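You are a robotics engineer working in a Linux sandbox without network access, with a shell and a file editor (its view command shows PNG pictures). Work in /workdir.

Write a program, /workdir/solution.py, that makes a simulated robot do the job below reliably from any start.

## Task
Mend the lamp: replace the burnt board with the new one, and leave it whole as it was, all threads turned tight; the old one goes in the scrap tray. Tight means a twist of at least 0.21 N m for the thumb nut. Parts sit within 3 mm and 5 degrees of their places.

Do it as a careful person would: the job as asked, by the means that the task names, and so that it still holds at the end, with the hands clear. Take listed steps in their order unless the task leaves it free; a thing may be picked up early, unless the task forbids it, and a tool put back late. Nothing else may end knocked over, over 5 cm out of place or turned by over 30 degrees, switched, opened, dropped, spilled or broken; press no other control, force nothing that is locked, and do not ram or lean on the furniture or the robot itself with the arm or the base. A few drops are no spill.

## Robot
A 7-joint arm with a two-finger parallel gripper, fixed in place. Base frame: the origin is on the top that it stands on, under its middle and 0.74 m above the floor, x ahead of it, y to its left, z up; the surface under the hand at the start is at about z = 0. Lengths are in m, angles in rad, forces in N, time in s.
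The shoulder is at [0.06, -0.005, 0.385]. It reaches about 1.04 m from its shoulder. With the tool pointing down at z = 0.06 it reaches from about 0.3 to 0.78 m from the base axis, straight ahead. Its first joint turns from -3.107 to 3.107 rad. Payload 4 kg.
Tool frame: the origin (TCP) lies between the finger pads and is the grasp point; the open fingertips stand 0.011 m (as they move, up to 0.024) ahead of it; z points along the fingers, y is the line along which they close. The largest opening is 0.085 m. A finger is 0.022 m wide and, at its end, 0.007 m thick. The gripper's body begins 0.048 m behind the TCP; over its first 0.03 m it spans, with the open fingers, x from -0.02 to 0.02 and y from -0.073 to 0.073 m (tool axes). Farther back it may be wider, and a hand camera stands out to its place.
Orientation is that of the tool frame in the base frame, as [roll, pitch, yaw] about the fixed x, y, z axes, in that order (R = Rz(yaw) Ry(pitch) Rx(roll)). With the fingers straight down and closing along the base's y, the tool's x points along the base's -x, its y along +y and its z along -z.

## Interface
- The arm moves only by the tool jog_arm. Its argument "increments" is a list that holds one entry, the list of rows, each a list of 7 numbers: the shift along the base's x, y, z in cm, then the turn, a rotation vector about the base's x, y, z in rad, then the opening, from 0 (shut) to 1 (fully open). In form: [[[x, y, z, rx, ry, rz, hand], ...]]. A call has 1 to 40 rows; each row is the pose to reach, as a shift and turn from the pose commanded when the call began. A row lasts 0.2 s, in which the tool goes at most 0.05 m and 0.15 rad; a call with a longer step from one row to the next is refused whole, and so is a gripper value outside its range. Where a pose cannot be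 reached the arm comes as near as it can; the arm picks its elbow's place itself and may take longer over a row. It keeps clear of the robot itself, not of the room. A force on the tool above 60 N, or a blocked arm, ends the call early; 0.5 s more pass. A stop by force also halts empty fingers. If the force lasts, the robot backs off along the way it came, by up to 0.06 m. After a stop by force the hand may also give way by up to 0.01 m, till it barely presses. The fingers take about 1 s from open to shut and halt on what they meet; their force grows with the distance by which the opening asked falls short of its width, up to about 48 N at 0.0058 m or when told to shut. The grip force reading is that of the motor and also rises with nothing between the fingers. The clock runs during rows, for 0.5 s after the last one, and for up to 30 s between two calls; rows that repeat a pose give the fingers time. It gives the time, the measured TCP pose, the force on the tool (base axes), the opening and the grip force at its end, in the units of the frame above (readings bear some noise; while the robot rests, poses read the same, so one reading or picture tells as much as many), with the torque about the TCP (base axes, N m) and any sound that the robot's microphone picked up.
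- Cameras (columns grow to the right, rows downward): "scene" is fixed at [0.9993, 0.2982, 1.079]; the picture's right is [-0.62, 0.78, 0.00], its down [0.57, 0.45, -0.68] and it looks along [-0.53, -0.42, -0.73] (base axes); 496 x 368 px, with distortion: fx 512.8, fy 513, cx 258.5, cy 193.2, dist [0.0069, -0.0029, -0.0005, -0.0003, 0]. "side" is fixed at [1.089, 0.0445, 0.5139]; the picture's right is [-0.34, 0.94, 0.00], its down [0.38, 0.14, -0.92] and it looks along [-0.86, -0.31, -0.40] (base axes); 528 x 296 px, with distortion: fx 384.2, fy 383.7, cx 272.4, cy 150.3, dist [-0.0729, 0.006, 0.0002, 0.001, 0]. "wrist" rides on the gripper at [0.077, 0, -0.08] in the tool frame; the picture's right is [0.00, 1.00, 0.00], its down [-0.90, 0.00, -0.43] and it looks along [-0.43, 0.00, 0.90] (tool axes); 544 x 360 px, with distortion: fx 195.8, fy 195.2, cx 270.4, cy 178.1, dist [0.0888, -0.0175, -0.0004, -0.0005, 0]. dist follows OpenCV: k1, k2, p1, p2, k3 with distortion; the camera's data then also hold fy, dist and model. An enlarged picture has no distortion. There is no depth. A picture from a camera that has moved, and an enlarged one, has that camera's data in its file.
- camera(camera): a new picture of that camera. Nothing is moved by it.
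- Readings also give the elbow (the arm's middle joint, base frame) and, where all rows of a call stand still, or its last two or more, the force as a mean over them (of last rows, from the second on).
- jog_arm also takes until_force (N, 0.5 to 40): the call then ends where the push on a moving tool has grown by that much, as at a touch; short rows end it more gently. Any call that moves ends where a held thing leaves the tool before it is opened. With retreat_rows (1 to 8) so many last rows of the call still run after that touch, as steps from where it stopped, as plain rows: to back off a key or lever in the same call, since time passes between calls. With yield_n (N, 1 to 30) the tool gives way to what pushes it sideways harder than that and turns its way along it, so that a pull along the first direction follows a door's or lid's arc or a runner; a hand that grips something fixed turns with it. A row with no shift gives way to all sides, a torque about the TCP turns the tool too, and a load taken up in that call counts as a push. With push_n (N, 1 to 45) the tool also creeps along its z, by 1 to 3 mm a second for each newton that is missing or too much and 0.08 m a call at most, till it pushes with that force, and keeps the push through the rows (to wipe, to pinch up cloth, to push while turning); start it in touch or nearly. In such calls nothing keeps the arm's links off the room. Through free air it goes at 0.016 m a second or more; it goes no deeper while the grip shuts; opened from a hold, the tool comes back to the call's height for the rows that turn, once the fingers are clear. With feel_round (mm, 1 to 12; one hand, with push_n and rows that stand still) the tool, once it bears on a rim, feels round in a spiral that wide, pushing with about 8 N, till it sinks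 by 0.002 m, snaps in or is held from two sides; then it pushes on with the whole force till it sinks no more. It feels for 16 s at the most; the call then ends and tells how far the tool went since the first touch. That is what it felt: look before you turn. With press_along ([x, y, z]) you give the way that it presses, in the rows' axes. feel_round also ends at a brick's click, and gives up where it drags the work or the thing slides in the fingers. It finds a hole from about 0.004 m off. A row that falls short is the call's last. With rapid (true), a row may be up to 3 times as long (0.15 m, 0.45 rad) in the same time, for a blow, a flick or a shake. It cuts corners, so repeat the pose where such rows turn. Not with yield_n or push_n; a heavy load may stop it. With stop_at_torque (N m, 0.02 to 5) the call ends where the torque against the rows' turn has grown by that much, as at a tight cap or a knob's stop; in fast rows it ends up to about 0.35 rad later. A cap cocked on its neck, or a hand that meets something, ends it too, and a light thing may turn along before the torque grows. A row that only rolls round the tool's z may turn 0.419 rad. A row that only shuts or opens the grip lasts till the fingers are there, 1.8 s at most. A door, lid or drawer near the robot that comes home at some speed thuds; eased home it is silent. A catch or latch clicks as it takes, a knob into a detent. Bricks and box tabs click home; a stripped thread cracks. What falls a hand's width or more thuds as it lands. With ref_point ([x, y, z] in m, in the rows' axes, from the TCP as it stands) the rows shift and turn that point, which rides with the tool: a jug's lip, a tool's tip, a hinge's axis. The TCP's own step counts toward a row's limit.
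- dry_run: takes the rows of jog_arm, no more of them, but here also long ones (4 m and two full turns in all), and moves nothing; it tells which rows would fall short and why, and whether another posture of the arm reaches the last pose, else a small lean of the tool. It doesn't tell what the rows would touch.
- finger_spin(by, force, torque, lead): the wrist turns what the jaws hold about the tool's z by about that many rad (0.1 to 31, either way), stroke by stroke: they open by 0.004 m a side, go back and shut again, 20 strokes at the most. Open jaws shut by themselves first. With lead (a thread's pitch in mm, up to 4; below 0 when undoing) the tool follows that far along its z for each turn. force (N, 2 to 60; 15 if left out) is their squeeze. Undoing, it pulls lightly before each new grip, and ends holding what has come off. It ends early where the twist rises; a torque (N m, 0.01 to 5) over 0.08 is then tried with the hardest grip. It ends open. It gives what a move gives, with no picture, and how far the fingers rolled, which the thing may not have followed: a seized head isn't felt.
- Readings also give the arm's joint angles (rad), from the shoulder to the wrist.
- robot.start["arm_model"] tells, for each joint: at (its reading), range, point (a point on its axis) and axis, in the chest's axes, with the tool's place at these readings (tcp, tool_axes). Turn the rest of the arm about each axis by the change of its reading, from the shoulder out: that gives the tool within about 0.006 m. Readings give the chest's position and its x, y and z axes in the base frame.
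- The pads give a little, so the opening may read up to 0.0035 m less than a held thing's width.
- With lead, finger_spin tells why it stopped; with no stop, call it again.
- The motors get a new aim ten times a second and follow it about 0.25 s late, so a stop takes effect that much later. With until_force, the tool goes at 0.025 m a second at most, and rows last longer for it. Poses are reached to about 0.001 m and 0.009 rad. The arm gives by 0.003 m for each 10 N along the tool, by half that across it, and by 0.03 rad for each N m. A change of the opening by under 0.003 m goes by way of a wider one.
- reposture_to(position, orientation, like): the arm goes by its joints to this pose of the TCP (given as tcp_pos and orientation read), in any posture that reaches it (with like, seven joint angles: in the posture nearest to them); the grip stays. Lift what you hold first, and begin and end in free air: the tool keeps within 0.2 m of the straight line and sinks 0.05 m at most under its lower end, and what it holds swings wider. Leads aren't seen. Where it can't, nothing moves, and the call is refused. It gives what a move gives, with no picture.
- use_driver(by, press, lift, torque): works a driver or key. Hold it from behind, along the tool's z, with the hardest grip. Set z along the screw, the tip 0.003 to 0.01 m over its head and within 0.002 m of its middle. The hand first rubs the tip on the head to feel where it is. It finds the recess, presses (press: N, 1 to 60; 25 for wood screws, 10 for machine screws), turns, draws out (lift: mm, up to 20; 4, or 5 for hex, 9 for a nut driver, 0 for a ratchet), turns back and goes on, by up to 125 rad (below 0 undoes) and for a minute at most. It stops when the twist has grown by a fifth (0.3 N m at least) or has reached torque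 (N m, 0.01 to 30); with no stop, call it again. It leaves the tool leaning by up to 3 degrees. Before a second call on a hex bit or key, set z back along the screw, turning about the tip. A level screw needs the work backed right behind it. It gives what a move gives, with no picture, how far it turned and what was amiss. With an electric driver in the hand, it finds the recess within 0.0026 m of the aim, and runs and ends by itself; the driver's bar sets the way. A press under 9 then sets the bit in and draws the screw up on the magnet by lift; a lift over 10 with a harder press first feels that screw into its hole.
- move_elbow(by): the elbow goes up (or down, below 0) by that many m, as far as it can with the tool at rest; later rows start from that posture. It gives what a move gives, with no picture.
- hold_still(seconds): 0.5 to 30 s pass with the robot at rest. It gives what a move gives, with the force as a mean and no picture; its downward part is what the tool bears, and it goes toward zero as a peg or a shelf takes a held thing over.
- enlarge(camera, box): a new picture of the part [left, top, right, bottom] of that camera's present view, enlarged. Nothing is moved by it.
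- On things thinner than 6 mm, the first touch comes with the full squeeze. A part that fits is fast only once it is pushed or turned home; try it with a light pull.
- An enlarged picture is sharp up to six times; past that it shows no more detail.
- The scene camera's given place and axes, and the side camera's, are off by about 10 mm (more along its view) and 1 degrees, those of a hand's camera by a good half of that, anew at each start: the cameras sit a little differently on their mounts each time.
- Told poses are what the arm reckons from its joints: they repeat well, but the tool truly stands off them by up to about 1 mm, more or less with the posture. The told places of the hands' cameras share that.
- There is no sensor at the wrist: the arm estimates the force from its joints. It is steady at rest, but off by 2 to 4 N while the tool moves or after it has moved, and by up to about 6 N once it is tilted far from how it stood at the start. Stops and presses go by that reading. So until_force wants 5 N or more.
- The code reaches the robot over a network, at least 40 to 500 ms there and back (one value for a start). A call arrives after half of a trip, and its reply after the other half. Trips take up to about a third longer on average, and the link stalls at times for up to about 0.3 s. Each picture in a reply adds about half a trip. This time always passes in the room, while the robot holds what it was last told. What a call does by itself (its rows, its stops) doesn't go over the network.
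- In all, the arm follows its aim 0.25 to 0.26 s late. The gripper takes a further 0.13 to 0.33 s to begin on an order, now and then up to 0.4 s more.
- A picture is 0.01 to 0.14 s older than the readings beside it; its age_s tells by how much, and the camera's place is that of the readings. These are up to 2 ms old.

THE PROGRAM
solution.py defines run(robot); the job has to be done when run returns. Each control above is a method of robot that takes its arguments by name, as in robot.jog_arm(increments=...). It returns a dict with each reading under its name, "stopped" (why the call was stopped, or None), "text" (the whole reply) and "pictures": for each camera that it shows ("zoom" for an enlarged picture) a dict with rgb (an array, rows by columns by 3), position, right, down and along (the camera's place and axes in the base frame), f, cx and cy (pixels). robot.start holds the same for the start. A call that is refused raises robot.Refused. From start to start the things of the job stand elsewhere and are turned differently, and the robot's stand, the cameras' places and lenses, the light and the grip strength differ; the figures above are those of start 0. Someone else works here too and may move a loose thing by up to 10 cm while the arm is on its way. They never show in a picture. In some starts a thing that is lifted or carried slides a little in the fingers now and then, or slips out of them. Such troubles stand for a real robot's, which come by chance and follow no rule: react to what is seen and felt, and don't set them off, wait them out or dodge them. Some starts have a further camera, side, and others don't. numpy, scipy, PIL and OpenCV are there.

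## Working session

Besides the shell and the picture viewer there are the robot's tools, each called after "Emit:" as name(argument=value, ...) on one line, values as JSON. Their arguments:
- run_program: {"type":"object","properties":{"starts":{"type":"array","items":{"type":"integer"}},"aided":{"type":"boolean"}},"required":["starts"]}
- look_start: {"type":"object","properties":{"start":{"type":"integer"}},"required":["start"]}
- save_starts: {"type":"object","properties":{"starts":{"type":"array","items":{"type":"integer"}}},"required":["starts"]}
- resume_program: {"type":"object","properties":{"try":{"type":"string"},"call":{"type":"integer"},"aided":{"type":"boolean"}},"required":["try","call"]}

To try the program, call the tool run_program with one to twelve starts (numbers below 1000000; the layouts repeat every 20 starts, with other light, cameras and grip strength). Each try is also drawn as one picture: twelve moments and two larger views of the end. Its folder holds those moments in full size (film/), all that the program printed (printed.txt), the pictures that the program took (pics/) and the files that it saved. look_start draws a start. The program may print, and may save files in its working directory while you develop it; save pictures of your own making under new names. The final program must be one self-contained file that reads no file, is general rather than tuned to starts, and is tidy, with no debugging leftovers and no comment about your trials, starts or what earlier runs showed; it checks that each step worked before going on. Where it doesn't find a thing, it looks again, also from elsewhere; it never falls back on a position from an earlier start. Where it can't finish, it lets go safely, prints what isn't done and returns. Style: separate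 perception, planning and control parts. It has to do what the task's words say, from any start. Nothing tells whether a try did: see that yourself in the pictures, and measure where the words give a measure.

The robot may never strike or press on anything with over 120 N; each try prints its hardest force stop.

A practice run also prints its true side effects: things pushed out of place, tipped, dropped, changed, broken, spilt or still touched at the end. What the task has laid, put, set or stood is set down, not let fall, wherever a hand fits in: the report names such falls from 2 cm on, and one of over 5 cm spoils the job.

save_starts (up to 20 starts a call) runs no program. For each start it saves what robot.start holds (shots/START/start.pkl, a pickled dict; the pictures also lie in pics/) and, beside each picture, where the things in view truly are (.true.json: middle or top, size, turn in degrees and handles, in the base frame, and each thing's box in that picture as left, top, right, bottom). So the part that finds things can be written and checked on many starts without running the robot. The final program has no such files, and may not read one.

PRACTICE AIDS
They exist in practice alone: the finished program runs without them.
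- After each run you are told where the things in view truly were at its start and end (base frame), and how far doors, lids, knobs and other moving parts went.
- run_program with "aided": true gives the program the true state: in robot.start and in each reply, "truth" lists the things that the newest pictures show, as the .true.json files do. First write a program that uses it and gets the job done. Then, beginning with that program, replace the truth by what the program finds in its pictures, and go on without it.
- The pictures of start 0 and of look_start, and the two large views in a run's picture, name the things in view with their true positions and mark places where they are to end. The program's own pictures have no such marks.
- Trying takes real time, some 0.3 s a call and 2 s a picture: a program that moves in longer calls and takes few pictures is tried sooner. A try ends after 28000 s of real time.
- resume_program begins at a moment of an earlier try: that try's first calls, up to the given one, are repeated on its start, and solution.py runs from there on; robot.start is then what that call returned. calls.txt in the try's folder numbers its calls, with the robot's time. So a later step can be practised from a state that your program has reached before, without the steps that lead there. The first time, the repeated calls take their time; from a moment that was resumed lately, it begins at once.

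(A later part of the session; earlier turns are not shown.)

View /workdir/start0/pics/000_scene.png

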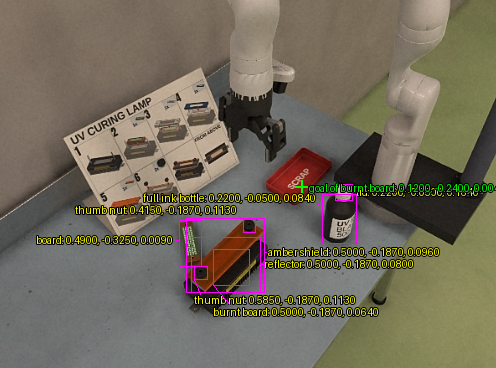

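```bash
cd /workdir && cut -c1-190 runs/014_start6/log.txt 2>/dev/null | head -5; ls runs/014_start6 | head; cut -c1-170 runs/014_start6/printed.txt | sed -n '1,40p'; tail -c 1500 runs/016_start3/printed.txt
```

```text
calls.txt
film
film.png
pics
printed.txt
solution.py
state.pkl
[0 0s] find_lamp q [ 0.1  0.5 -0.6  1.6  0.3  1.1  2.4]
[13 25s]    -> ('(400.8 136.3 0.0 y0.0 t0.0)', 'err [ 0.8 -0.7  0. ] yaw 0.0 true tilt 0', array([-4.7, -2.6,  3.3]), array([ 0.45,  0.09, -0.01]), array([-0.1043,  0.052
[13 25s] find_the_rest q [ 1.2  0.2  1.   1.8 -0.2  1.2 -1.3]
[13 25s]    recognise NEW_BOARD (303.9 327.7 9.0 y-166.3 t0.0) q0.98 err [ 0.9 -0.3  0. ] yaw -0.3 true tilt 0 
[13 25s]    recognise TRAY (866.8 190.0 15.0 y0.4 t0.0) q0.51  
[13 25s]    -> [('shield', '(45.0 -135.0 7.0 y-0.0 t0.0)'), ('window', '(90.0 120.0 6.0 y-0.0 t0.0)'), ('reflecto', '(30.0 -225.0 7.0 y-0.0 t0.0)'), ('first th', '(180.0 
[17 48s]    confirm NUT (485.3 136.1 113.0 y0.0 t0.0) q1.00 err [ 0.3 -0.9  0. ] yaw 0.0 true tilt 0 from (485.8 136.4 113.0 y0.0 t0.0)
[17 48s] take first thumb nut (485.3 136.1 129.1 y0.0 t180.0) 0.05 q [ 0.7  0.6  0.5  1.8 -0.4  0.8  0. ]
[22 54s]    confirm NUT (485.6 136.2 113.0 y0.0 t0.0) q0.93 err [ 0.6 -0.8  0. ] yaw 0.0 true tilt 0 from (485.3 136.1 113.0 y0.0 t0.0)
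[26 59s] unscrew first thumb nut q [ 0.6  0.7  0.4  1.9 -0.5  0.6  0.1]
[90 176s]     jog_arm {'until_force': 6.0} stopped in row 2: the force on the tool changed by as much as was asked; the commanded pos [] z134.3 F [-1.3, 2.7, 0.0] Mz 0.12
[97 189s]     jog_arm {'until_force': 6.0} stopped in row 3: the force on the tool changed by as much as was asked; the commanded pos [] z136.0 F [-1.2, 0.1, -0.5] Mz -0.
[107 203s]    find_in_hand NUT (486.7 134.8 131.4 y-0.5 t0.6) q0.89 err [ 0.7 -0.2  0.4] yaw 25.5 true tilt 0 from (486.7 134.7 131.4 y-0.5 t0.6)
[107 203s]    -> grip x-1.7 y0.1 z16.6 pitch 0.4 w0.0279
[111 210s]    find_in_hand NUT (580.9 91.3 24.1 y-119.6 t0.1) q0.75 err [-0.1  0.3  0.1] yaw 26.4 true tilt 0 from (580.4 91.4 24.1 y-119.6 t0.1)
[111 210s]    -> grip x-1.3 y0.3 z16.6 pitch 0.3 w0.0279
[113 214s]     jog_arm {'until_force': 6.0} stopped in row 5: the force on the tool changed by as much as was asked; the commanded pos [] z27.0 F [-1.3, 0.8, 1.6] Mz 0.04
[120 222s]    confirm NUT (580.9 90.6 10.0 y-120.0 t0.0) q0.93 err [-0.1 -0.4  0. ] yaw 26.0 true tilt 0 from (580.8 91.4 10.0 y-120.0 t0.0)
[124 227s]    confirm NUT (315.3 136.5 113.0 y0.0 t0.0) q1.00 err [ 0.3 -0.5  0. ] yaw 0.0 true tilt 0 from (315.8 136.3 113.0 y0.0 t0.0)
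[124 227s] take second thumb nut (315.3 136.5 129.1 y30.0 t180.0) 0.05 q [ 0.7  0.3  0.3  2.3 -0.1  0.6 -0.3]
[129 233s]    confirm NUT (315.3 136.1 113.0 y0.0 t0.0) q0.93 err [ 0.3 -0.9  0. ] yaw 0.0 true tilt 0 from (315.3 136.5 113.0 y0.0 t0.0)
[133 238s] unscrew second thumb nut q [ 0.5  0.5  0.   2.4 -0.1  0.2  0.1]
[194 348s]     jog_arm {'until_force': 6.0} stopped in row 2: the force on the tool changed by as much as was asked; the commanded pos [] z135.0 F [-0.5, 2.6, 0.2] Mz 0.0
[199 358s]     jog_arm {'until_force': 6.0} stopped in row 2: the force on the tool changed by as much as was asked; the commanded pos [] z135.8 F [-1.2, 2.5, 0.6] Mz -0.
[208 371s]    find_in_hand NUT (316.6 133.9 131.2 y-0.7 t0.3) q0.95 err [ 0.6 -0.1  0.2] yaw 10.3 true tilt 0 from (316.4 134.0 131.2 y-0.7 t0.3)
[208 371s]    -> grip x-1.9 y0.0 z16.6 pitch 0.0 w0.0276
[212 379s]    find_in_hand NUT (343.1 256.8 25.0 y-119.8 t4.2) q0.85 err [ 1.1 -0.2  1. ] yaw 10.2 true tilt 0 from (341.2 256.4 23.9 y-119.8 t0.3)
[212 379s]    -> grip x0.1 y0.2 z15.5 pitch -3.9 w0.0276
[214 382s]     jog_arm {'until_force': 6.0} stopped in row 5: the force on the tool changed by as much as was asked; the commanded pos [] z27.3 F [0.1, -0.3, 1.8] Mz 0.05
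[221 390s]    confirm NUT (338.5 255.1 10.0 y-120.0 t0.0) q0.96 err [ 0.5 -0.9  0. ] yaw 10.0 true tilt 0 from (340.7 256.3 10.0 y-120.0 t0.0)
[224 394s]    confirm SHIELD (400.9 136.6 96.0 y0.0 t0.0) q1.00 err [ 0.9 -0.4  0. ] yaw 0.0 true tilt 0 from (400.8 136.3 96.0 y0.0 t0.0)
[224 394s] take shield (400.9 136.6 110.8 y0.0 t180.0) 0.08 q [ 0.6  0.5  0.2  2.1 -0.2  0.6 -0.2]
[228 399s]    confirm SHIELD (400.6 136.4 96.0 y0.1 t0.0) q0.83 err [ 0.6 -0.6 -0. ] yaw 0.1 true tilt 0 from (400.9 136.6 96.0 y0.0 t0.0)
[238 412s]    find_in_hand SHIELD (400.0 134.8 127.6 y0.1 t0.3) q1.00 err [ 0.  -0.2 -0.4] yaw 0.1 true tilt 0 from (400.1 135.2 127.6 y0.1 t0.0)
[238 412s]    -> grip x-0.6 y0.4 z15.8 pitch 0.4 w0.0580
[241 418s]    find_in_hand SHIELD (445.9 16.8 20.7 y-0.3 t0.1) q1.00 err [ 0.9 -0.2 -0.3] yaw -0.3 true tilt 0 from (445.6 16.9 20.6 y-0.3 t0.1)
[241 418s]    -> grip x-0.3 y0.5 z15.7 pitch 0.3 w0.0580
[242 420s]     jog_arm {'until_force': 6.0} stopped in row 6: the force on the tool changed by as much as was asked; the commanded pos [] z22.7 F [0.6, 0.4, 3.1] Mz 0.05 
[248 427s]    confirm SHIELD (446.5 16.4 7.0 y-0.3 t0.0) q0.98 err [ 0.5 -0.6 -0. ] yaw -0.3 true tilt 0 from (445.8 16.3 7.0 y0.0 t0.0)
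[251 431s]    confirm WINDOW (400.9 136.3 93.0 y0.1 t0.0) q0.98 err [ 0.9 -0.7 -0. ] yaw 0.1 true tilt 0 from (400.8 136.3 93.0 y0.0 t0.0)
dict_keys(['stopped', 'text', 'every row is in reach', 'pictures']) every row is in reach
dict_keys(['stopped', 'text', 'would fall short', 'pictures']) would fall short: row 13, 14, 15, 16, 17, 18, 19, 20, 21, 22, 23, 24, 25, 26, 27, 28, 29, 30, 31, 32, 33, 34 (row 13: joint 4 at its end (1 is at the shoulder); short by 0.008 m and 0.0 rad; no clear posture reaches the last pose from here; it does with the tool turned by [-0.262, 0.401, 0.209] rad about the base axes)
```

```bash
cd /workdir && tail -c 1800 runs/015_start6/printed.txt; echo; grep -n -i -A3 "left the tool" runs/014_start0/printed.txt runs/013_start0/printed.txt | cut -c1-230 | head -24
```

```text
t: 1005.0
tcp_pos: [0.4852, 0.1369, 0.1304]
orientation: [-3.14, 0.002, 0.752]
force: [0.3, 1.1, -0.8]
mean force: [0.21, 1.11, -0.84]
moment: [0.05, -0.05, -0.03]
gripper_width: 0.0276
grip_force: 47.0
joint angles: [-0.075, 0.813, -0.592, 1.833, 0.672, 0.709, -0.15]
elbow: [0.362, -0.0291, 0.6769]
chest position: [0.0, 0.0001, 0.3848]
chest axes: [[1.0, 0.0, 0.0], [0.0, 1.0, 0.0], [0.0, 0.0, 1.0]]
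[-0.03, -0.03, -0.04, -0.03, -0.02, -0.02]
[np.float64(-0.02), np.float64(-0.01), np.float64(-0.03), np.float64(0.0), np.float64(-0.01), np.float64(0.01), np.float64(0.0), np.float64(0.01)] (-144.0, 0.112)
0.40:0.50 0.34:0.36 0.27:0.46(-145.0, 0.112) 0.21:0.25 0.15:0.20 0.09:0.10(-145.0, 0.112) 0.04:0.36 -0.01:0.62 -0.08:0.68(-145.0, 0.112) -0.14:0.64 -0.20:0.49 -0.26:0.39(-145.0, 0.112) -0.33:0.19 -0.39:0.22
[0.2, 0.12, 0.08, 0.13]
open 0.09 (-145.0, 0.112)
regrip 0.02
True -0.033 0.11 0.11
True -0.028 0.17 0.11
t: 1072.8
tcp_pos: [0.4851, 0.1366, 0.1304]
orientation: [3.14, 0.003, 0.759]
force: [-0.5, 0.8, 0.1]
mean force: [-0.5, 0.78, -0.02]
moment: [0.0, -0.12, 0.05]
gripper_width: 0.0404
grip_force: 0.0
joint angles: [-0.063, 0.808, -0.574, 1.834, 0.658, 0.702, -0.133]
elbow: [0.3611, -0.0249, 0.6779]
chest position: [0.0, 0.0001, 0.3848]
chest axes: [[1.0, 0.0, 0.0], [0.0, 1.0, 0.0], [0.0, 0.0, 1.0]]
fingers rolled: 0.035
strokes: 2
stopped: the twist at the wrist rose to the torque asked for (-142.0, 0.112)

runs/014_start0/printed.txt:130:[536 976s]     jog_arm {} stopped in row 10: the held thing left the tool; the commanded pose is now the measured on [] z74.0 F [-0.6, 1.0, 0.2] Mz -0.14 w 0.0
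runs/014_start0/printed.txt-131-Trying again: the thing slipped out of the fingers.
runs/014_start0/printed.txt-132-[536 976s] recover q [ 2.4 -0.9  2.5  2.3  1.4  0.5 -1.7]
runs/014_start0/printed.txt-133-[542 986s]    confirm BURNT_BOARD (388.6 -58.2 57.2 y-36.2 t0.1) q0.00 err [-37.4 -64.2  48.2] yaw -34.2 true tilt 0 from (388.5 -59.4 57.2 y-35.6 t0.1)
--
runs/014_start0/printed.txt:153:[597 1089s]     jog_arm {} stopped in row 13: the held thing left the tool; the commanded pose is now the measured on [] z93.0 F [-1.0, 1.4, -0.7] Mz -0.04 w 0.0
runs/014_start0/printed.txt-154-Trying again: the thing slipped out of the fingers.
runs/014_start0/printed.txt-155-[597 1089s] recover q [ 2.4 -0.8  2.6  2.3  1.3  0.4 -1.8]
runs/014_start0/printed.txt-156-Stopped, because the burnt board could not be put where it belongs. Not done: put the burnt board in the scrap tray; fit the new board; fit the reflector; fit the window; fit the shield; screw the f
--
runs/013_start0/printed.txt:86:[330 575s]     jog_arm {} stopped in row 7: the held thing left the tool; the commanded pose is now the measured one [] z159.1 F [1.0, 0.3, -3.1] Mz -0.07 w 0.0
runs/013_start0/printed.txt-87-Trying again: the thing slipped out of the fingers.
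runs/013_start0/printed.txt-88-[330 575s] recover q [-0.2  0.8  0.2  1.6 -0.1  0.8  0.5]
runs/013_start0/printed.txt-89-[335 582s]    confirm BURNT_BOARD (525.6 -171.2 137.9 y-0.6 t9.5) q0.25 err [16.6 27.8 68.9] yaw -25.6 true tilt 4 from (523.2 -172.4 139.5 y0.3 t7.5)
```

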